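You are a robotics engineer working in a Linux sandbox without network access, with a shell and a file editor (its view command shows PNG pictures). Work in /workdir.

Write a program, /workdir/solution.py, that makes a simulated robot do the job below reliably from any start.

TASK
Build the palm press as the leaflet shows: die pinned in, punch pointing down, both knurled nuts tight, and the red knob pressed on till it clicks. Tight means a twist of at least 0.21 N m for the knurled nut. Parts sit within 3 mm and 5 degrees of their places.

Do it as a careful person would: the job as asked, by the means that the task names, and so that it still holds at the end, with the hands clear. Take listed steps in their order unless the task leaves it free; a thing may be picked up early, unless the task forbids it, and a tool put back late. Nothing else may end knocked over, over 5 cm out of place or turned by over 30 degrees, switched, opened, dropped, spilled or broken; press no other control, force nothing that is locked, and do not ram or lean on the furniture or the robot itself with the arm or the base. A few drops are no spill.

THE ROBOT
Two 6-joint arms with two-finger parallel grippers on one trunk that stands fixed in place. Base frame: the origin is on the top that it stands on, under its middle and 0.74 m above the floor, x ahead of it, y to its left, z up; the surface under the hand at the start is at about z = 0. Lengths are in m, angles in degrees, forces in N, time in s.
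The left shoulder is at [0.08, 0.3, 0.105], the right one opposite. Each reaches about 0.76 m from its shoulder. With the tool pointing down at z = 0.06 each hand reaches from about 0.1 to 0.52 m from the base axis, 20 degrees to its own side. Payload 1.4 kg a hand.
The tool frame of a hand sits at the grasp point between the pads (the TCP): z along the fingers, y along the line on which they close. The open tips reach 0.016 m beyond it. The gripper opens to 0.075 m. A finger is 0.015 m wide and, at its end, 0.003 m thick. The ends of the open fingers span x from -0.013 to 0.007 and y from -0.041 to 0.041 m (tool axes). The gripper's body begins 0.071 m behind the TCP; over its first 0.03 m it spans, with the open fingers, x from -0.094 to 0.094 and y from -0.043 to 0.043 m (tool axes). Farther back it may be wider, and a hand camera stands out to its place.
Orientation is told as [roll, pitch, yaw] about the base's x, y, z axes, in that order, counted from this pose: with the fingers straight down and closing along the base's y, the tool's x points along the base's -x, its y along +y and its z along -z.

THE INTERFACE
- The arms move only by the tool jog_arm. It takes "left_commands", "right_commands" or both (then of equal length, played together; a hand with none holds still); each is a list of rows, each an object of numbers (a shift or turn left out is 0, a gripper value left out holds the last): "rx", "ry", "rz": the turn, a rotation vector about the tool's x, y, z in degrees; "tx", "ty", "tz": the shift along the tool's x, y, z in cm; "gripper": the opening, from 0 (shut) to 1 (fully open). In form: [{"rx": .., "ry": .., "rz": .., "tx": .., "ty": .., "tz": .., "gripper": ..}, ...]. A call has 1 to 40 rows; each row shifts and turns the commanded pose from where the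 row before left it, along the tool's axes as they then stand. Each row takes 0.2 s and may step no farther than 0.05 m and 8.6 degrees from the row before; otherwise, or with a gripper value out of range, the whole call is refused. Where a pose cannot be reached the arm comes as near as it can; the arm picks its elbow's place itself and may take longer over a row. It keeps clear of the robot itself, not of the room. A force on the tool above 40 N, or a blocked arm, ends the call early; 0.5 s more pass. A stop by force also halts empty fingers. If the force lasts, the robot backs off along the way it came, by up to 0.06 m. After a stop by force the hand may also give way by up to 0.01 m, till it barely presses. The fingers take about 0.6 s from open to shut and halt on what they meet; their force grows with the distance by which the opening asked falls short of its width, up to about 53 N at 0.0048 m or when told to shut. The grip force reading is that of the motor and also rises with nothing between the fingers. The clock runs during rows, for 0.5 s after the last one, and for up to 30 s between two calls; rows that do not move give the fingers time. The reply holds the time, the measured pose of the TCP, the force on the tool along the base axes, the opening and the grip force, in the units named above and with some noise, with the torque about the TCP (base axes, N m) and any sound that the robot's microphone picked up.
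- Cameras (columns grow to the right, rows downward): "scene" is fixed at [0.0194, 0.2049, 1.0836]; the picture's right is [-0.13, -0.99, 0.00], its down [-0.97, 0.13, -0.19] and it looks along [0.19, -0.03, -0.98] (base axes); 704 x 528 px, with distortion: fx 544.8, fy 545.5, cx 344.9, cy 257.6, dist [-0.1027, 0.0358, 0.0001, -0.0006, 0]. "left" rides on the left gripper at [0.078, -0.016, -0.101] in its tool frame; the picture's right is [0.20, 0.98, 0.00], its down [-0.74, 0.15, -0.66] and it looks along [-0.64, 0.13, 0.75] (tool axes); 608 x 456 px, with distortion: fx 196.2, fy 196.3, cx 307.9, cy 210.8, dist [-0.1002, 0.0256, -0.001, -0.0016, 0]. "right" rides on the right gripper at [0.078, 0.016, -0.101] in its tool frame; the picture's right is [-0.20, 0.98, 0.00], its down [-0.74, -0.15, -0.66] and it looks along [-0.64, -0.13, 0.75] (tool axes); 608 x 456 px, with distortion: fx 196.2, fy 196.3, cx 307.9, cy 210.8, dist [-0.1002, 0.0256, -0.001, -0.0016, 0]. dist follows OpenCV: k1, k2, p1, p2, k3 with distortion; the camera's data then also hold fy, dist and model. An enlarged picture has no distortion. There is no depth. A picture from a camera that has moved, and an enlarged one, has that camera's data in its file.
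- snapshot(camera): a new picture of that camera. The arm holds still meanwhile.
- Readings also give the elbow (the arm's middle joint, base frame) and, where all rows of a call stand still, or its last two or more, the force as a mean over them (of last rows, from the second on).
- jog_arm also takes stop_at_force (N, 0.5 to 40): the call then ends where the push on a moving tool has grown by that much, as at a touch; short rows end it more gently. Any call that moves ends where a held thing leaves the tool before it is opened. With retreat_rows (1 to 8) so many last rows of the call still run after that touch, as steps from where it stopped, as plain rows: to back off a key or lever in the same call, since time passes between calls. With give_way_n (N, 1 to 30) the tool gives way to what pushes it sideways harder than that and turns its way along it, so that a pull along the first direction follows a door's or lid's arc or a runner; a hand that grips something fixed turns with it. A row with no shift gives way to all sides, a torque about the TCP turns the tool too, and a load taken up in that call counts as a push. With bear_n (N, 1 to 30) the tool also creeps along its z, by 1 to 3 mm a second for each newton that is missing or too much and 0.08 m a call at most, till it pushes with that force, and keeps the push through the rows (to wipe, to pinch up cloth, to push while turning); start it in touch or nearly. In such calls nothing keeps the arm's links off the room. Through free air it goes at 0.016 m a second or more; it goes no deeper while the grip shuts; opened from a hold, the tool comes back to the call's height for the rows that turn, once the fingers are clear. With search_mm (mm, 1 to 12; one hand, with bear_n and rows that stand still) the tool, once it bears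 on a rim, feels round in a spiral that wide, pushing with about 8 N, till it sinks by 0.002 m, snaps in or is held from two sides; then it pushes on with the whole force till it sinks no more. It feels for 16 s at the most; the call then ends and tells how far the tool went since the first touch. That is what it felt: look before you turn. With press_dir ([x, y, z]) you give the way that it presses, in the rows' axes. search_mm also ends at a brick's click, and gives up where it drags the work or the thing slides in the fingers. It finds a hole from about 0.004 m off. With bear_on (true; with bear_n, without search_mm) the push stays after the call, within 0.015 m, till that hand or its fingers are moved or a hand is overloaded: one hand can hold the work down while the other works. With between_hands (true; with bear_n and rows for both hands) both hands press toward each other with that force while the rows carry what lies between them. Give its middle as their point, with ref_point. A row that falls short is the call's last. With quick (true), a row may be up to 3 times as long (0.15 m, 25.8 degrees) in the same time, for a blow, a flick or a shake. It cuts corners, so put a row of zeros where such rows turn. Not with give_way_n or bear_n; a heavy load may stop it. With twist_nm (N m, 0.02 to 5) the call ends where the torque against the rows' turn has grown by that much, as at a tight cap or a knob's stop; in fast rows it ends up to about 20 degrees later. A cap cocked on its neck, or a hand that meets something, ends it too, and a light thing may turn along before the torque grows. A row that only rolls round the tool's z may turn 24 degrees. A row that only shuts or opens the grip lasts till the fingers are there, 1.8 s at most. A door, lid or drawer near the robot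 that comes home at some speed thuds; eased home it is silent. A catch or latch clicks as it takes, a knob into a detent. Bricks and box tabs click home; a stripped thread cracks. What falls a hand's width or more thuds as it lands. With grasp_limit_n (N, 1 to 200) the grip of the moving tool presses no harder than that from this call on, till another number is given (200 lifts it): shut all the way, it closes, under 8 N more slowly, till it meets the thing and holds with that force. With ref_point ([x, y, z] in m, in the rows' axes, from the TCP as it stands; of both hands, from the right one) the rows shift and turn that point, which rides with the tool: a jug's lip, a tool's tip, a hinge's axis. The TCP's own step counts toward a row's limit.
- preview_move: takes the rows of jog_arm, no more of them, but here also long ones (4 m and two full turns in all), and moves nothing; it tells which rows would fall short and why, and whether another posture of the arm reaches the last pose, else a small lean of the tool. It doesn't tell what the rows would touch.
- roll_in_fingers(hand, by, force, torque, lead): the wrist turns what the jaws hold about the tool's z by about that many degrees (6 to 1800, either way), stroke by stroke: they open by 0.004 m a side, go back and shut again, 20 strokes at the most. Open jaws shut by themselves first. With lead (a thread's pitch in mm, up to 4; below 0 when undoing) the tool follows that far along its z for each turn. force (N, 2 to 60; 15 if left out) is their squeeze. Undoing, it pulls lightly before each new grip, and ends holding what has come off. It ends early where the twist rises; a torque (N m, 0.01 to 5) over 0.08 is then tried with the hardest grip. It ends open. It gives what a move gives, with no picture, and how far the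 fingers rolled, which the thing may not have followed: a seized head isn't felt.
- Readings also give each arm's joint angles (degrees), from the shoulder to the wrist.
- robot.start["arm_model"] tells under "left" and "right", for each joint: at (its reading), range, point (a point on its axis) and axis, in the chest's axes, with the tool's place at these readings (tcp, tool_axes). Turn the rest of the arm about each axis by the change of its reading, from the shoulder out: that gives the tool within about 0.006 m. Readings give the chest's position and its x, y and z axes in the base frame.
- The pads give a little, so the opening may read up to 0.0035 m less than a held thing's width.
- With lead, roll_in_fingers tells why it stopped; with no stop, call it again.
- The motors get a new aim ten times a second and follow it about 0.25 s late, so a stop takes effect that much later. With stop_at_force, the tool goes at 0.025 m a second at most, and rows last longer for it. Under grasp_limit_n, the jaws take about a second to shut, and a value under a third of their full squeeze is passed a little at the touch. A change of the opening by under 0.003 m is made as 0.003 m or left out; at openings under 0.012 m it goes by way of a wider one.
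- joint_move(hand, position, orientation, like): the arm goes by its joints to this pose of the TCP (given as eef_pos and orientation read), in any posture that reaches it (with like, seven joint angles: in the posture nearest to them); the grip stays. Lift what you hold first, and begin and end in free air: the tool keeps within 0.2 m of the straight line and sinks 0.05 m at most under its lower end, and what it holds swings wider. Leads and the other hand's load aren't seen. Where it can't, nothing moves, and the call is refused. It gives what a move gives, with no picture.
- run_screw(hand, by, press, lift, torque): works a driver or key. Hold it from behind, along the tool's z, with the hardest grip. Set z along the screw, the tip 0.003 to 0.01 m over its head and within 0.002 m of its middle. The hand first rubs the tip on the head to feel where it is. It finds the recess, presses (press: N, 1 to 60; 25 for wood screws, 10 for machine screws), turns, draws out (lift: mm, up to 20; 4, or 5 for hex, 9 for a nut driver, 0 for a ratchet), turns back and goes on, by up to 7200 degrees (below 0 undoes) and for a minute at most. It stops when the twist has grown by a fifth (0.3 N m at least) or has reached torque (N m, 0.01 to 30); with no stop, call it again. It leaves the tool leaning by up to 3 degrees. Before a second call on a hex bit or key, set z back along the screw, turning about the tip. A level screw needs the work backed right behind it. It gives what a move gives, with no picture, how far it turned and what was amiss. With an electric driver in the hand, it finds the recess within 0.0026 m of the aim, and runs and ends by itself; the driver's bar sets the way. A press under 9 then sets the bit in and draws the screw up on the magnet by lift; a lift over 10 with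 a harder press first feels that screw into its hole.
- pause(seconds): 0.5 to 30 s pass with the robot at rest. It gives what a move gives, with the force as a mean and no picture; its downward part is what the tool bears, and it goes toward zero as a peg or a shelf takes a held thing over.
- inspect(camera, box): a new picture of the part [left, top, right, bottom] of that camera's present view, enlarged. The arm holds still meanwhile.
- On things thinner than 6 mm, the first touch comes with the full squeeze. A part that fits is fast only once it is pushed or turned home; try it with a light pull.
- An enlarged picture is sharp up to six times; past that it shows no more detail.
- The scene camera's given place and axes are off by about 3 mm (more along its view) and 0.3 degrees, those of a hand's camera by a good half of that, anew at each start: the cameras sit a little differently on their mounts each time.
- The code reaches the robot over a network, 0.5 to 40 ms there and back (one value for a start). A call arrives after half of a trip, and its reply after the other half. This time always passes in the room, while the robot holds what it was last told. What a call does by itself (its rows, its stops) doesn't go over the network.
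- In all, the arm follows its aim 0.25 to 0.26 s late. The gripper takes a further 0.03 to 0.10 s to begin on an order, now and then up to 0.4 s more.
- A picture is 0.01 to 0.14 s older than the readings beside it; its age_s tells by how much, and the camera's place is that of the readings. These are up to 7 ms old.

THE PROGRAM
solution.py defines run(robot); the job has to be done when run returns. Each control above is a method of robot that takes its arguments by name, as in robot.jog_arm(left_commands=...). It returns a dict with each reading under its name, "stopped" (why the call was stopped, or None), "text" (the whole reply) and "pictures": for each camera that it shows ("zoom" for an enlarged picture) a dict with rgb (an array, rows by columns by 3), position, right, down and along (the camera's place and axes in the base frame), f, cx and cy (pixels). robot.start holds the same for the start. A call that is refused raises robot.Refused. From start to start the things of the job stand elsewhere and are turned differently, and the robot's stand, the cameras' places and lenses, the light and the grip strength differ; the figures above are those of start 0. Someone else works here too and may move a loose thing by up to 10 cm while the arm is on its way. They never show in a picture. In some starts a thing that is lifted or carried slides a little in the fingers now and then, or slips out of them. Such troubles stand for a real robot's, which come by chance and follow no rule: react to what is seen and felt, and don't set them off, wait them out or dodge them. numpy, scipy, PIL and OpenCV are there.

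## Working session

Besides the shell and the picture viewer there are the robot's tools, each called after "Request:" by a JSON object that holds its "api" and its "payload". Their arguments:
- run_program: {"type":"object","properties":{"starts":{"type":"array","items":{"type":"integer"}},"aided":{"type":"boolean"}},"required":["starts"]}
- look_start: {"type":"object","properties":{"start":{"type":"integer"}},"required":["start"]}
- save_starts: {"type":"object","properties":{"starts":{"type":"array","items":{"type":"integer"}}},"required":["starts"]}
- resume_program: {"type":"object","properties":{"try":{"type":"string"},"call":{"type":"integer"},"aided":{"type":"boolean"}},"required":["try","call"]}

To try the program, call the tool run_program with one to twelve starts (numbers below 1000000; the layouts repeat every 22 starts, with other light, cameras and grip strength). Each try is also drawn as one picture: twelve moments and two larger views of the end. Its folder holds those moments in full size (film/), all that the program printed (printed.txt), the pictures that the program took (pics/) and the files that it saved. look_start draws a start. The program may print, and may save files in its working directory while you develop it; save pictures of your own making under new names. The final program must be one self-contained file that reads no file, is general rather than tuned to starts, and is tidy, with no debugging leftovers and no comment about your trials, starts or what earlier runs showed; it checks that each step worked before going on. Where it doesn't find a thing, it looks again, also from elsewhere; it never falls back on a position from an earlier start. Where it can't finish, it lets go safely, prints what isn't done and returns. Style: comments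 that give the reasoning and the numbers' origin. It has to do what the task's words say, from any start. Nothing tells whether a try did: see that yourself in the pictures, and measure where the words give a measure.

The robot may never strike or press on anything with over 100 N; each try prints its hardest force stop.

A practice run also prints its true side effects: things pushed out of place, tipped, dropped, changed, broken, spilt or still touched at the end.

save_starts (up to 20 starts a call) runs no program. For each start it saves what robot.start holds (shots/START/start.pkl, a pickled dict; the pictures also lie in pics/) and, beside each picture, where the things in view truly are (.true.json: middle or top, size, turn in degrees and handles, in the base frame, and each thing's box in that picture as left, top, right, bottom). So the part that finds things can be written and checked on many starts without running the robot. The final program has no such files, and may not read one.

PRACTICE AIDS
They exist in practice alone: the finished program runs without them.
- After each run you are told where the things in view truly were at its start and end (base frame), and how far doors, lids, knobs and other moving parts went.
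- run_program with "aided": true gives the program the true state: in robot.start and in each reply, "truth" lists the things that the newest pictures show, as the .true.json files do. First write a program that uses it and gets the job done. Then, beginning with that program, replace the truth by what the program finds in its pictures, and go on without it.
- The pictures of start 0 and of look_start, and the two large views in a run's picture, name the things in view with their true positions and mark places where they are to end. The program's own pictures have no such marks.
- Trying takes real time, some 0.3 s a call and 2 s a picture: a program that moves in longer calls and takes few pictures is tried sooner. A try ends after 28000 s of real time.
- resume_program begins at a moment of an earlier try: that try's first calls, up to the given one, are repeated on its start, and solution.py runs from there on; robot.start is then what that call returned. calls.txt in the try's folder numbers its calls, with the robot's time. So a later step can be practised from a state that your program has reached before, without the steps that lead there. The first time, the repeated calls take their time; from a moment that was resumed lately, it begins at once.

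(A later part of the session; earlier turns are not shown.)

```bash
cd /workdir; head -12 runs/010_start0/printed.txt
```

```text
A xy [1.5 0.9 0.8 0.9 0.9 0.7 0.6] z [1.5 0.6 0.7 0.5 0.5 0.5 0.4] rot [0.9 0.3 0.2 0.3 0.3 0.3 0.3]
  descend xy [1.2 1.8 0.8 0.7 0.6 0.6] z [ 3.4 -0.6 -0.5 -1.3 -0.6 -0. ] rot [0.4 0.6 0.3 0.3 0.2 0.3]
B xy [1.8 1.1 1.4 1.  1.2 0.9 1. ] z [1.8 0.6 0.8 0.9 1.  0.5 0.9] rot [1.1 0.3 0.4 0.4 0.3 0.2 0.3]
  descend xy [1.  1.  0.9 0.9 0.8 0.9] z [ 0.4 -1.2 -0.1 -0.2 -0.5  0.1] rot [0.3 0.4 0.3 0.3 0.3 0.2]
C xy [1.9 0.5 0.7 0.8 0.9 0.9 1. ] z [2.7 1.3 0.5 0.8 0.9 1.  0.6] rot [1.2 0.3 0.2 0.3 0.3 0.3 0.3]
  descend xy [0.8 0.8 0.7 0.9 1.  0.9] z [ 0.1 -1.1 -0.4 -0.  -0.2 -0.7] rot [0.2 0.4 0.3 0.2 0.2 0.2]
idle [[ 0.  -0.1 -0.1 -0.1 -0.1 -0.1 -0.2 -0.2]
 [ 0.1  0.1  0.1  0.1  0.1  0.1  0.1  0.1]
 [-0.1 -0.1 -0.1 -0.1 -0.1 -0.1 -0.1 -0.1]]
30 [ 2.3  2.5 14.2] [ 0.2 -0.5  0.7] [1.26, -0.09, 2.07] None
24 [ 2.2  2.4 20.2] [ 0.2 -0.5  0.7] [0.65, 0.38, 1.73] None
18 [ 2.1  2.4 26.1] [ 0.2 -0.4  0.7] [0.23, -0.09, 1.84] None
```

```bash
cd /workdir; ls; ls dev dev/src runs view | head -150; cat dev/build.py; cat dev/src/10_geometry.py
```

```text
dev
pics
runs
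shots
solution.py
start0
view
dev:
__pycache__
base.py
build.py
cal1.pkl
cal1.py
cal2.pkl
cal2.py
cal3.py
cal4.py
dims.py
dims2.py
grip.py
kin.py
kin0.py
lay.py
lay2.py
lib.py
meas.py
mont.py
plot.py
src
t_settle.py
vis.py
x0.pkl

dev/src:
10_geometry.py
20_shapes.py
40_arm.py

runs:
003_start0
004_start0
005_start0
006_start0
007_start0
008_start0
009_start0
010_start0

view:
a.png
b.png
m0.png
m12.png
m18.png
m6.png
import glob,sys
src=''.join(open(f).read() for f in sorted(glob.glob('/workdir/dev/src/*.py')))
open('/workdir/dev/lib.py','w').write(src)
if len(sys.argv)>1:
    extra='' if sys.argv[1]=='final' else '\n\n'+open(sys.argv[1]).read()
    open('/workdir/solution.py','w').write(src.rstrip('\n')+'\n'+extra)
import itertools

import cv2
import numpy as np
from scipy.optimize import least_squares
from scipy.spatial.transform import Rotation

MM = 0.001
DEG = np.pi / 180
UP = np.array([0.0, 0.0, 1.0])


class Trouble(Exception):
    """A step did not work out; the text says what was seen or felt."""


# ---------------------------------------------------------------- rigid poses

def pose(rot=np.eye(3), at=(0, 0, 0)):
    T = np.eye(4)
    T[:3, :3], T[:3, 3] = rot, at
    return T


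def shift(x=0.0, y=0.0, z=0.0):
    return pose(at=(x, y, z))


def inv(T):
    return pose(T[:3, :3].T, -T[:3, :3].T @ T[:3, 3])


def apply(T, points):
    return np.asarray(points) @ T[:3, :3].T + T[:3, 3]


def turn(vector):
    return cv2.Rodrigues(np.array(vector, float))[0]


def turn_of(rot):
    return Rotation.from_matrix(rot).as_rotvec()


def rx(angle):
    return turn((angle, 0, 0))


def ry(angle):
    return turn((0, angle, 0))


def rz(angle):
    return turn((0, 0, angle))


def nudged(T, step):
    """T shifted by step[:3] and turned about its own origin by step[3:], both in world axes."""
    return pose(turn(step[3:]) @ T[:3, :3], T[:3, 3] + step[:3])


def between(A, B):
    """The step that nudges A into B."""
    return np.r_[B[:3, 3] - A[:3, 3], turn_of(B[:3, :3] @ A[:3, :3].T)]


def raised(T, height):
    return shift(z=height) @ T


def norm(vector):
    return float(np.linalg.norm(vector))


def wrap(angle):
    return (angle + np.pi) % (2 * np.pi) - np.pi


def yaw_of(T):
    return np.arctan2(T[1, 0] - T[0, 1], T[0, 0] + T[1, 1])


def lean_of(T):
    return np.arccos(np.clip(T[2, 2], -1, 1))


FINGERS_DOWN = np.diag([-1.0, 1.0, -1.0])


def hand(at, heading, tilt):
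    """A tool pose: its camera faces `heading`, and the fingers lean that way by `tilt`."""
    return pose(rz(heading) @ ry(-tilt) @ FINGERS_DOWN, at)


def heading_of(T):
    return np.arctan2(-T[0, 1], T[1, 1])


def tilt_of(T):
    return np.arctan2(-T[2, 0], -T[2, 2])
```

```bash
cd /workdir; cat dev/src/20_shapes.py; cat dev/src/40_arm.py
```

```text
# ---------------------------------------------------------------- solids
# Every thing is a few boxes and cylinders in a frame of its own, given in mm. The same solids
# serve to draw its edges, to tell what it hides and to keep the hand clear of it.

SKIN = 0.2 * MM     # an edge lying on a solid's surface does not count as hidden by that solid


class Box:
    def __init__(self, x, y, z, paint=None, edges=True):
        self.low, self.high = np.array([x, y, z], float).T * MM
        self.paint, self.edges = paint, edges
        self.corners = np.array(list(itertools.product(*zip(self.low, self.high))))

    def outline(self, eye, step):
        """Points and directions along the edges that border a face turned to the eye."""
        points, along = [np.zeros((0, 3))], [np.zeros((0, 3))]
        for a, b, c in ((0, 1, 2), (1, 2, 0), (2, 0, 1)):
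            n = max(2, int((self.high[a] - self.low[a]) / step))
            run = self.low[a] + (np.arange(n) + 0.5) / n * (self.high[a] - self.low[a])
            faces = [((self.low[k], eye[k] < self.low[k]), (self.high[k], eye[k] > self.high[k]))
                     for k in (b, c)]
            for (at_b, sees_b), (at_c, sees_c) in itertools.product(*faces):
                if sees_b or sees_c:
                    p = np.empty((n, 3))
                    p[:, a], p[:, b], p[:, c] = run, at_b, at_c
                    points.append(p)
                    along.append(np.tile(np.eye(3)[a], (n, 1)))
        return np.vstack(points), np.vstack(along)

    def hides(self, eye, points):
        ray = points - eye
        ray[np.abs(ray) < 1e-9] = 1e-9
        a, b = (self.low + SKIN - eye) / ray, (self.high - SKIN - eye) / ray
        enter, leave = np.minimum(a, b).max(1), np.maximum(a, b).min(1)
        return (enter < leave) & (enter < 1) & (leave > 0)

    def distance(self, points):
        out = np.maximum(self.low - points, points - self.high)
        return np.linalg.norm(np.maximum(out, 0), axis=-1) + np.minimum(out.max(-1), 0)


class Cylinder:
    def __init__(self, diameter, z, paint=None, at=(0, 0), edges=True):
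        self.centre, self.radius, self.z = np.array(at) * MM, diameter * MM / 2, np.array(z) * MM
        self.paint, self.edges = paint, edges
        self.corners = np.vstack([self.rim(height, 16)[0] for height in self.z])

    def rim(self, height, n):
        angle = (np.arange(n) + 0.5) * 2 * np.pi / n
        out = np.c_[np.cos(angle), np.sin(angle), np.zeros(n)]
        return np.r_[self.centre, height] + self.radius * out, np.cross(UP, out), out

    def outline(self, eye, step):
        """The seen parts of both rims and the two lines where the side turns away."""
        points, along = [], []
        for height, sees_face in zip(self.z, (eye[2] < self.z[0], eye[2] > self.z[1])):
            p, t, out = self.rim(height, max(12, int(2 * np.pi * self.radius / step)))
            seen = sees_face | (((eye - p) * out).sum(1) > 0)
            points.append(p[seen])
            along.append(t[seen])
        off = eye[:2] - self.centre
        if norm(off) > 1.05 * self.radius:
            n = max(2, int((self.z[1] - self.z[0]) / step))
            run = self.z[0] + (np.arange(n) + 0.5) / n * (self.z[1] - self.z[0])
            for side in (1, -1):
                angle = np.arctan2(off[1], off[0]) + side * np.arccos(self.radius / norm(off))
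                foot = self.centre + self.radius * np.array([np.cos(angle), np.sin(angle)])
                points.append(np.c_[np.tile(foot, (n, 1)), run])
                along.append(np.tile(UP, (n, 1)))
        return np.vstack(points), np.vstack(along)

    def hides(self, eye, points):
        ray, off = points - eye, eye[:2] - self.centre
        ray[np.abs(ray) < 1e-9] = 1e-9
        a, b = (ray[:, :2] ** 2).sum(1), ray[:, :2] @ off
        square = b * b - a * (off @ off - (self.radius - SKIN) ** 2)
        root = np.sqrt(np.maximum(square, 0))
        foot, top = (self.z[0] + SKIN - eye[2]) / ray[:, 2], (self.z[1] - SKIN - eye[2]) / ray[:, 2]
        enter = np.maximum((-b - root) / a, np.minimum(foot, top))
        leave = np.minimum((-b + root) / a, np.maximum(foot, top))
        return (square > 0) & (enter < leave) & (enter < 1) & (leave > 0)

    def distance(self, points):
        side = np.linalg.norm(points[..., :2] - self.centre, axis=-1) - self.radius
        ends = np.maximum(self.z[0] - points[..., 2], points[..., 2] - self.z[1])
        return (np.hypot(np.maximum(side, 0), np.maximum(ends, 0))
                + np.minimum(np.maximum(side, ends), 0))


class Circle(Cylinder):
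    """The rim of a hole or an inlay, on a face that looks up (facing 1) or down (-1)."""

    def __init__(self, diameter, z, at=(0, 0), facing=1, paint=None):
        super().__init__(diameter, (z, z), paint, at)
        self.facing = facing

    def outline(self, eye, step):
        p, t, _ = self.rim(self.z[0], max(12, int(2 * np.pi * self.radius / step)))
        n = len(p) if (eye[2] - self.z[0]) * self.facing > 0 else 0
        return p[:n], t[:n]

    def hides(self, eye, points):
        return np.zeros(len(points), bool)

    def distance(self, points):
        return np.ones(points.shape[:-1])


# ---------------------------------------------------------------- the arms
# Link lengths and joint ranges are those of robot.start["arm_model"], taken to the posture with
# the upper arm upright and the fingers down. Its third joint is fixed and is left out here.

ARM_BASE = {"left": np.array([0.06, 0.3, 0.105]), "right": np.array([0.06, -0.3, 0.105])}
MIRROR = {"left": 1.0, "right": -1.0}
SHOULDER_OUT, UPPER_ARM, FOREARM, WRIST_DROP = 0.02, 0.264, np.array([0.245, 0.0, 0.06]), 0.074
WRIST_TO_TCP = np.array([0.044, 0.0, 0.1663])
JOINT_LOW = np.array([-148, -88, 2, -88, 2, -118]) * DEG
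JOINT_HIGH = np.array([173, 118, 175, 88, 178, 118]) * DEG
FULL_GAP = 0.075


def rotations(axis, angles):
    """One rotation matrix about x, y or z (axis 0, 1, 2) for each angle."""
    b, c = (axis + 1) % 3, (axis + 2) % 3
    R = np.zeros((len(angles), 3, 3))
    R[:, axis, axis] = 1
    R[:, b, b] = R[:, c, c] = np.cos(angles)
    R[:, c, b] = np.sin(angles)
    R[:, b, c] = -R[:, c, b]
    return R


def forward(side, q):
    """Tool poses, and the shoulder, elbow and two wrist points, for rows of joint angles."""
    q, s = np.atleast_2d(q), MIRROR[side]
    swing = rotations(2, -s * q[:, 0])
    pitch = np.cumsum(q[:, 1:4] - [0, np.pi / 2, np.pi / 2], axis=1)
    upper, fore, wrist = (swing @ rotations(1, pitch[:, k]) for k in range(3))
    links = [swing[:, :, 0] * SHOULDER_OUT, upper[:, :, 2] * UPPER_ARM, fore @ FOREARM,
             -wrist[:, :, 2] * WRIST_DROP]
    joints = ARM_BASE[side] + np.cumsum(np.stack(links, axis=1), axis=1)
    T = np.tile(np.eye(4), (len(q), 1, 1))
    T[:, :3, :3] = (wrist @ rotations(0, s * (q[:, 4] - np.pi / 2))
                    @ rotations(2, s * q[:, 5]) @ FINGERS_DOWN)
    T[:, :3, 3] = joints[:, 3] + T[:, :3, :3] @ WRIST_TO_TCP
    return T, joints


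def inverse(side, T):
    """Joint angles (elbow up) for tool poses; NaN where the arm is too short."""
    T, s = np.reshape(T, (-1, 4, 4)), MIRROR[side]
    wrist = T[:, :3, 3] - T[:, :3, :3] @ WRIST_TO_TCP - ARM_BASE[side]
    swing = np.arctan2(wrist[:, 1], wrist[:, 0])
    M = rotations(2, -swing) @ T[:, :3, :3] @ FINGERS_DOWN
    pitch = np.arctan2(M[:, 0, 2], M[:, 2, 2])
    sway, roll = -np.arcsin(np.clip(M[:, 1, 2], -1, 1)), np.arctan2(M[:, 1, 0], M[:, 1, 1])
    out = np.hypot(wrist[:, 0], wrist[:, 1]) - SHOULDER_OUT + WRIST_DROP * np.sin(pitch)
    up = wrist[:, 2] + WRIST_DROP * np.cos(pitch)
    span = np.hypot(out, up)
    cosine = (UPPER_ARM ** 2 + span ** 2 - FOREARM @ FOREARM) / (2 * UPPER_ARM * span)
    upper = np.arctan2(out, up) - np.arccos(np.where(np.abs(cosine) <= 1, cosine, np.nan))
    fore = (np.arctan2(FOREARM[2], FOREARM[0])
            - np.arctan2(up - UPPER_ARM * np.cos(upper), out - UPPER_ARM * np.sin(upper)))
    return np.c_[-s * swing, upper, fore - upper + np.pi / 2, pitch - fore + np.pi / 2,
                 s * sway + np.pi / 2, s * roll]


def joint_room(q):
    """How far the joint nearest to its end is from it; below zero out of reach."""
    return np.nan_to_num(np.minimum(q - JOINT_LOW, JOINT_HIGH - q).min(-1), nan=-1.0)


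def read_pose(reply, side):
    rot = Rotation.from_euler("xyz", reply[side + "_orientation"], degrees=True).as_matrix()
    return pose(rot @ FINGERS_DOWN, reply[side + "_eef_pos"])


class ArmError:
    """Where the hand truly is for given readings, learnt anew from pictures of the press.

    Terms: a zero error for each joint, sag of the four joints that carry weight, a shift and a
    lean of the arm's foot, and the seat of the camera on the hand.
    """

    # What to expect before any picture: the wrist carries most of the "2 to 6 degrees", and the
    # camera's seat is off by "a good half" of 3 mm and 0.3 degrees.
    SPREAD = np.r_[np.array([1.0, 1.0, 1.0, 3.0, 3.0, 3.0]) * DEG,
                   np.array([0.5, 0.8, 3.0, 3.0]) * DEG / 0.1,
                   np.array([15.0, 15.0, 6.0]) * MM, np.array([0.5, 1.0]) * DEG,
                   np.full(3, 1.5 * MM), np.full(3, 0.2 * DEG)] * np.r_[np.ones(6), np.full(4, 0.15), np.ones(11)]

    def __init__(self, side, mount):
        self.side, self.mount = side, mount
        self.terms = np.zeros(len(self.SPREAD))
        self.sightings = []

    def tool(self, q, terms=None):
        x = self.terms if terms is None else terms
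        q = np.atleast_2d(q)
        T, joints = forward(self.side, q)
        # Sag follows the lever of the hand's weight, which acts about 0.07 m beyond the wrist.
        lever = (joints[:, 3] + 0.07 * T[:, :3, 2])[:, None] - joints
        swing = -MIRROR[self.side] * q[:, :1]
        ahead = lever[..., 0] * np.cos(swing) + lever[..., 1] * np.sin(swing)
        aside = lever[:, 3:, 1] * np.cos(swing) - lever[:, 3:, 0] * np.sin(swing)
        bent = q + x[:6]
        bent[:, 1:5] += x[6:10] * np.c_[ahead[:, :3], -MIRROR[self.side] * aside]
        foot = ARM_BASE[self.side]
        stand = pose(turn((x[13], x[14], 0)), foot + x[10:13]) @ pose(at=-foot)
        return stand @ forward(self.side, bent)[0]

    def seat(self, terms=None):
        """The camera's pose in the tool's frame."""
        return nudged(self.mount, (self.terms if terms is None else terms)[15:])

    def joints(self, T):
        """The readings at which the tool truly has the poses T."""
        T = np.reshape(T, (-1, 4, 4))
        aim = T
        for _ in range(4):
            q = inverse(self.side, aim)
            aim = aim @ np.linalg.inv(self.tool(np.nan_to_num(q))) @ T
        return inverse(self.side, aim)

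    def learn(self, q, camera, covariance):
        """Add one sighting (the camera's true pose at readings q) and fit all terms again."""
        slack = np.diag(np.r_[np.full(3, 0.3 * MM), np.full(3, 0.08 * DEG)] ** 2)
        weight = np.linalg.cholesky(np.linalg.inv(covariance + slack)).T
        self.sightings.append((q, camera, weight))
        Q, C, W = (np.array(column) for column in zip(*self.sightings[-40:]))

        def misfit(scaled):
            x = scaled * self.SPREAD
            P = self.tool(Q, x) @ self.seat(x)
            off = np.c_[P[:, :3, 3] - C[:, :3, 3],
                        turn_of(P[:, :3, :3] @ C[:, :3, :3].transpose(0, 2, 1))]
            off = np.einsum("nij,nj->ni", W, off)
            # A sighting that is many deviations out is a misfit and counts less.
            damp = (1 + (off ** 2).sum(1, keepdims=True) / 30) ** -0.25
            return np.r_[(off * damp).ravel(), scaled]

        self.terms = least_squares(misfit, self.terms / self.SPREAD, max_nfev=8).x * self.SPREAD
```

```bash
cd /workdir; cat dev/vis.py; cat dev/base.py; cat dev/cal1.py
```

```text
import numpy as np, cv2
from scipy.spatial.transform import Rotation as Rot
def pose(R=np.eye(3),p=(0,0,0)):
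    T=np.eye(4);T[:3,:3]=R;T[:3,3]=p;return T
def inv(T): return pose(T[:3,:3].T,-T[:3,:3].T@T[:3,3])
def apply(T,P): return np.asarray(P)@T[:3,:3].T+T[:3,3]
def expm(v): return cv2.Rodrigues(np.asarray(v,float))[0]
def logm(R): return Rot.from_matrix(R).as_rotvec()
class Pic:
    def __init__(s,d):
        s.rgb=d['rgb'];s.h,s.w=s.rgb.shape[:2]
        u,_,vt=np.linalg.svd(np.array([d['right'],d['down'],d['along']]).T)
        s.T=pose(u@vt,d['position']);s.f=np.array([d['f'],d.get('fy',d['f'])]);s.c=np.array([d['cx'],d['cy']])
        s.dist=np.array(d['dist'],float) if 'dist' in d else None
        s._sm={}
    def project(s,P):
        Q=apply(inv(s.T),P);z=np.maximum(Q[...,2],1e-4);x,y=Q[...,0]/z,Q[...,1]/z
        if s.dist is not None:
            k1,k2,p1,p2,_=s.dist;r2=x*x+y*y;k=1+k1*r2+k2*r2*r2
            x,y=x*k+2*p1*x*y+p2*(r2+2*x*x),y*k+p1*(r2+2*y*y)+2*p2*x*y
        return np.stack([x,y],-1)*s.f+s.c
    def smooth(s,sig):
        if sig not in s._sm: s._sm[sig]=cv2.GaussianBlur(s.rgb.astype(np.float32),(0,0),sig)
        return s._sm[sig]
class Box:
    def __init__(s,x,y,z,edges=True): s.lo,s.hi=np.array([x,y,z]).T/1000;s.edges=edges
    def outline(s,eye,step):
        P,T=[],[]
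        for a in range(3):
            b,c=(a+1)%3,(a+2)%3;n=max(2,int((s.hi[a]-s.lo[a])/step))
            for vb,fb in((s.lo[b],eye[b]<s.lo[b]),(s.hi[b],eye[b]>s.hi[b])):
                for vc,fc in((s.lo[c],eye[c]<s.lo[c]),(s.hi[c],eye[c]>s.hi[c])):
                    if not(fb or fc):continue
                    p=np.zeros((n,3));p[:,a]=s.lo[a]+(np.arange(n)+.5)/n*(s.hi[a]-s.lo[a]);p[:,b]=vb;p[:,c]=vc
                    P.append(p);T.append(np.tile(np.eye(3)[a],(n,1)))
        return np.vstack(P),np.vstack(T)
    def hides(s,eye,P):
        d=P-eye;d=np.where(abs(d)<1e-9,1e-9,d)
        a,b=(s.lo+2e-4-eye)/d,(s.hi-2e-4-eye)/d
        t0,t1=np.minimum(a,b).max(1),np.maximum(a,b).min(1)
        return (t0<t1)&(t0<1)&(t1>0)
class Cyl:
    def __init__(s,x,y,d,z,edges=True): s.c=np.array([x,y])/1000;s.r=d/2000;s.z=np.array(z)/1000;s.edges=edges
    def ring(s,z,step):
        n=max(12,int(2*np.pi*s.r/step));a=(np.arange(n)+.5)*2*np.pi/n;u=np.c_[np.cos(a),np.sin(a),0*a]
        return np.r_[s.c,z]+s.r*u,np.c_[-u[:,1],u[:,0],0*a],u
    def outline(s,eye,step):
        P,T=[],[]
        for z,face in((s.z[0],eye[2]<s.z[0]),(s.z[1],eye[2]>s.z[1])):
            p,t,u=s.ring(z,step);k=face|(((eye-p)*u).sum(1)>0);P.append(p[k]);T.append(t[k])
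        d=eye[:2]-s.c;D=np.hypot(*d)
        if D>s.r*1.05:
            n=max(2,int((s.z[1]-s.z[0])/step));z=s.z[0]+(np.arange(n)+.5)/n*(s.z[1]-s.z[0])
            for sg in(1,-1):
                a=np.arctan2(d[1],d[0])+sg*np.arccos(s.r/D)
                P.append(np.c_[np.tile(s.c+s.r*np.array([np.cos(a),np.sin(a)]),(n,1)),z]);T.append(np.tile([0,0,1.],(n,1)))
        return np.vstack(P),np.vstack(T)
    def hides(s,eye,P):
        d=P-eye;e=eye[:2]-s.c;A=(d[:,:2]**2).sum(1)+1e-12;B=d[:,:2]@e;disc=B*B-A*(e@e-(s.r-2e-4)**2);q=np.sqrt(np.maximum(disc,0))
        dz=np.where(abs(d[:,2])<1e-9,1e-9,d[:,2]);a,b=(s.z[0]+2e-4-eye[2])/dz,(s.z[1]-2e-4-eye[2])/dz
        t0,t1=np.maximum((-B-q)/A,np.minimum(a,b)),np.minimum((-B+q)/A,np.maximum(a,b))
        return (disc>0)&(t0<t1)&(t0<1)&(t1>0)
class Hole(Cyl):
    def __init__(s,x,y,d,z): super().__init__(x,y,d,(z,z))
    def outline(s,eye,step):
        p,t,_=s.ring(s.z[0],step);k=slice(None) if eye[2]>s.z[0] else slice(0);return p[k],t[k]
    def hides(s,eye,P): return np.zeros(len(P),bool)
def outline(model,T,pic,px=4):
    eye=apply(inv(T),pic.T[:3,3]);step=px*np.linalg.norm(eye)/pic.f[0]
    o=[m.outline(eye,step) for m in model if m.edges];P,D=np.vstack([a for a,b in o]),np.vstack([b for a,b in o])
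    ids=np.concatenate([np.full(len(a),i) for i,(a,b) in enumerate(o)])
    k=np.ones(len(P),bool)
    for m in model:k&=~m.hides(eye,P)
    P,D,ids=apply(T,P[k]),D[k]@T[:3,:3].T,ids[k]
    uv=pic.project(P);t=pic.project(P+1e-4*D)-uv;t/=np.linalg.norm(t,axis=1)[:,None]+1e-12
    k=(uv>3).all(1)&(uv<[pic.w-4,pic.h-4]).all(1)&(apply(inv(pic.T),P)[:,2]>.01)
    return P[k],uv[k],np.c_[-t[:,1],t[:,0]][k],ids[k]
def find_edges(pic,uv,n,reach,sig=1.0):
    s=np.arange(-reach-1,reach+1.01,.5);t=np.c_[n[:,1],-n[:,0]];prof=0
    for o in(-1.5,0,1.5):
        m=(uv[:,None]+s[None,:,None]*n[:,None]+o*t[:,None]).astype(np.float32)
        prof=prof+cv2.remap(pic.smooth(sig),m[...,0],m[...,1],cv2.INTER_CUBIC,borderMode=cv2.BORDER_REPLICATE)/3
    g=np.linalg.norm(prof[:,2:]-prof[:,:-2],axis=2);s=s[1:-1]
    peak=(g[:,1:-1]>=g[:,:-2])&(g[:,1:-1]>g[:,2:])
    sc=np.where(peak,np.sqrt(g[:,1:-1])*np.exp(-.5*(s[1:-1]/(.7*reach))**2),0);i=sc.argmax(1)+1;r=np.arange(len(i))
    a,b,c=g[r,i-1],g[r,i],g[r,i+1]
    return s[i]+.25*(a-c)/np.minimum(a-2*b+c,-1e-6),np.where(sc.max(1)>0,b,0)
def fit(model,T,pic,sigma,reaches=(12,8,5,3,3,2,2),hidden=None):
    T0=T;prior=np.diag(1/np.asarray(sigma,float)**2)
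    for reach in reaches:
        P,uv,n,ids=outline(model,T,pic)
        if hidden is not None: k=~hidden(P);P,uv,n,ids=P[k],uv[k],n[k],ids[k]
        d,g=find_edges(pic,uv,n,reach)
        c=T[:3,3];J=np.empty((len(P),6))
        for a in range(3):
            e=np.eye(3)[a]*1e-5
            J[:,a]=((pic.project(P+e)-uv)*n).sum(1)/1e-5;J[:,3+a]=((pic.project(P+np.cross(e,P-c))-uv)*n).sum(1)/1e-5
        x0=np.r_[c-T0[:3,3],logm(T[:3,:3]@T0[:3,:3].T)];x=np.zeros(6);w0=np.clip((g-1.5)/5,0,1)
        for sc in(reach*.6,reach*.4,reach*.25,reach*.25):
            w=w0/(1+((d-J@x)/sc)**2)**2;H=(J*w[:,None]).T@J/4+prior
            x=np.linalg.solve(H,(J*w[:,None]).T@d/4-prior@x0)
        T=pose(expm(x[3:])@T[:3,:3],c+x[:3])
    res=d-J@x
    return T,np.mean((abs(res)<1)&(g>3)),np.linalg.inv(H),(res,g,ids,P)
def draw(pic,items,scale=1):
    im=cv2.resize(pic.rgb[...,::-1],None,fx=scale,fy=scale,interpolation=cv2.INTER_CUBIC)
    for model,T in items:
        for u in outline(model,T,pic,3)[1]: cv2.circle(im,tuple(np.round(((u+.5)*scale-.5)*16).astype(int)),8,(255,0,255),-1,cv2.LINE_AA,4)
    return im
import numpy as np, time, pickle, os
from scipy.spatial.transform import Rotation as Rot
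R0=np.diag([-1.,1,-1])
def rpy2R(o): return Rot.from_euler('xyz',o,degrees=True).as_matrix()@R0
def R2rpy(R): return Rot.from_matrix(R@R0.T).as_euler('xyz',degrees=True)
class A:
    def __init__(s,robot,side):
        s.robot=robot;s.side=side;s.r=robot.start
        s.p,s.R=s.meas()
    def meas(s): return np.array(s.r[s.side+'_eef_pos']),rpy2R(s.r[s.side+'_orientation'])
    def rows(s,p,R,g=None,step=0.03,deg=7,hold=0):
        rv=Rot.from_matrix(s.R.T@R).as_rotvec()
        n=int(max(1,np.ceil(np.linalg.norm(p-s.p)/step),np.ceil(np.degrees(np.linalg.norm(rv))/deg)))
        rows=[];Rc=s.R.copy();d=(p-s.p)/n
        for i in range(n):
            t=Rc.T@d*100;r=np.degrees(rv/n)
            row=dict(tx=t[0],ty=t[1],tz=t[2],rx=r[0],ry=r[1],rz=r[2])
            row={k:float(v) for k,v in row.items()}
            if g is not None: row['gripper']=g
            rows.append(row);Rc=Rc@Rot.from_rotvec(rv/n).as_matrix()
        return rows+[{'tx':0.}]*hold
    def go(s,p,o,g=None,step=0.03,hold=0,quiet=False,**kw):
        p=np.array(p,float);R=rpy2R(o) if np.ndim(o)==1 else o
        t=time.time()
        s.r=s.robot.jog_arm(**{s.side+'_commands':s.rows(p,R,g,step,hold=hold)},**kw)
        s.p,s.R=p,R
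        mp,mR=s.meas()
        for l in s.r['text'].split('\n'):
            if 'reach' in l or 'short' in l or 'clear' in l: print('!!',p.round(3),l)
        if np.linalg.norm(mp-p)>.015: print('!! off',p,mp,s.r['stopped']);s.p,s.R=mp,mR
        if not quiet: print(s.side,'t',s.r['t'],'cmd',p.round(4),'err mm',((mp-p)*1000).round(1),'deg',np.degrees(Rot.from_matrix(mR@R.T).as_rotvec()).round(1),'F',s.r[s.side+'_contact_force'],s.r['stopped'],'real %.1f'%(time.time()-t))
        return s.r
from kin import *
def safe_go(a,p,R,g=None,n_fix=0,**kw):
    p=np.array(p,float)
    rv=Rot.from_matrix(a.R.T@R).as_rotvec()
    for f in np.linspace(0,1,30)[1:]:
        m=margin(a.side,a.p+f*(p-a.p),a.R@Rot.from_rotvec(f*rv).as_matrix())
        assert m>0.3,('unreachable',f,m,p)
    return a.go(p,R,g,**kw)
LOG=[]
def log(r,**kw):
    LOG.append(dict(r=r,**kw)); pickle.dump(LOG,open('log.pkl','wb'))
def proj(c,P):
    d=np.asarray(P)-c['position'];z=d@c['along'];x=d@c['right']/z;y=d@c['down']/z
    if 'dist' in c:
        k1,k2,p1,p2,k3=c['dist'];r2=x*x+y*y;k=1+k1*r2+k2*r2*r2
        x,y=x*k+2*p1*x*y+p2*(r2+2*x*x),y*k+p1*(r2+2*y*y)+2*p2*x*y
    return np.stack([c['cx']+c['f']*x,c['cy']+c.get('fy',c['f'])*y],-1)
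def zoom(robot,camera,c,P,pad=5):
    uv=proj(c,P);H,W=c['rgb'].shape[:2]
    lo=np.clip(uv.min(0)-pad,0,[W,H]);hi=np.clip(uv.max(0)+pad,0,[W,H])
    return robot.inspect(camera=camera,box=[int(lo[0]),int(lo[1]),int(hi[0]),int(hi[1])])
def handcam(a):
    c0=a.robot.start['pictures'][a.side];p0=np.array(a.robot.start[a.side+'_eef_pos']);Q0=rpy2R(a.robot.start[a.side+'_orientation'])
    p,R=a.meas();M=R@Q0.T;c=dict(c0)
    c['position']=p+M@(c0['position']-p0)
    for k in('right','down','along'):c[k]=M@c0[k]
    return c
def box(c,s):
    return np.array(c)+np.array([[i,j,k] for i in(-.5,.5) for j in(-.5,.5) for k in(-.5,.5)])*s
import sys;sys.path.insert(0,'/workdir/dev')
from base import *;from vis import *;from mont import mont
np.set_printoptions(precision=1,suppress=True,linewidth=200)
BASE=[Box((-55,55),(-85,85),(0,16)),Hole(-26,0,9,16),Box((31,36),(-28,28),(16,22)),Box((-6,31),(23,28),(16,22)),Box((-6,31),(-28,-23),(16,22))]
for y in(58,-58): BASE+=[Cyl(12,y,12,(16,130)),Cyl(12,y,8,(130,148))]
LG=pickle.load(open('/workdir/runs/006_start0/log.pkl','rb'))
TB=pose(p=[.285,.08,0]);ims=[];out=[]
for e in LG[4:]:
    pic=Pic(e['r']['pictures']['zoom'])
    # coarse: turn about the camera
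    P,uv,n,_=outline(BASE[:5],TB,pic,6)
    im=pic.smooth(3.);gx,gy=np.gradient(im,axis=1),np.gradient(im,axis=0)
    best=(0,)
    C=pic.T[:3,3];Rc=pic.T[:3,:3]
    for a in np.arange(-7,7.1,.5):
      for b in np.arange(-7,7.1,.5):
       for c in(-4,-2,0,2,4):
        Q=expm(Rc@np.radians([a,b,c]));u=np.round(pic.project((P-C)@Q.T+C)).astype(int);k=(u>=0).all(1)&(u<[pic.w,pic.h]).all(1);u=u[k]
        s=np.minimum(np.linalg.norm(gx[u[:,1],u[:,0]]*n[k,:1]+gy[u[:,1],u[:,0]]*n[k,1:],axis=1),5).sum()
        if s>best[0]:best=(s,Q)
    Q=best[1];T=pose(Q,C-Q@C)@TB
    T,sc,cov,_=fit(BASE,T,pic,[.02]*3+[.1]*3,(12,12,8,8,5,5,3,3,2,2))
    E=TB@inv(T);side=e['side'];p=np.array(e['arm'][side+'_eef_pos']);R=rpy2R(e['arm'][side+'_orientation'])
    print(side,'%.2f'%sc,'tcp err',(apply(E,p)-p)*1000,'rot',np.degrees(logm(E[:3,:3])),'tool',np.degrees(R.T@logm(E[:3,:3])),'sd',np.sqrt(np.diag(cov))[:3]*1000,np.degrees(q_of(e['arm'],side)))
    ims.append(draw(pic,[(BASE,T)]));out.append((side,e['arm'],T,pic.T,sc))
pickle.dump(out,open('/workdir/dev/cal1.pkl','wb'))
mont([ims[i] for i in(1,6,7,16,18,19)],'/workdir/view/a.png',3)
```

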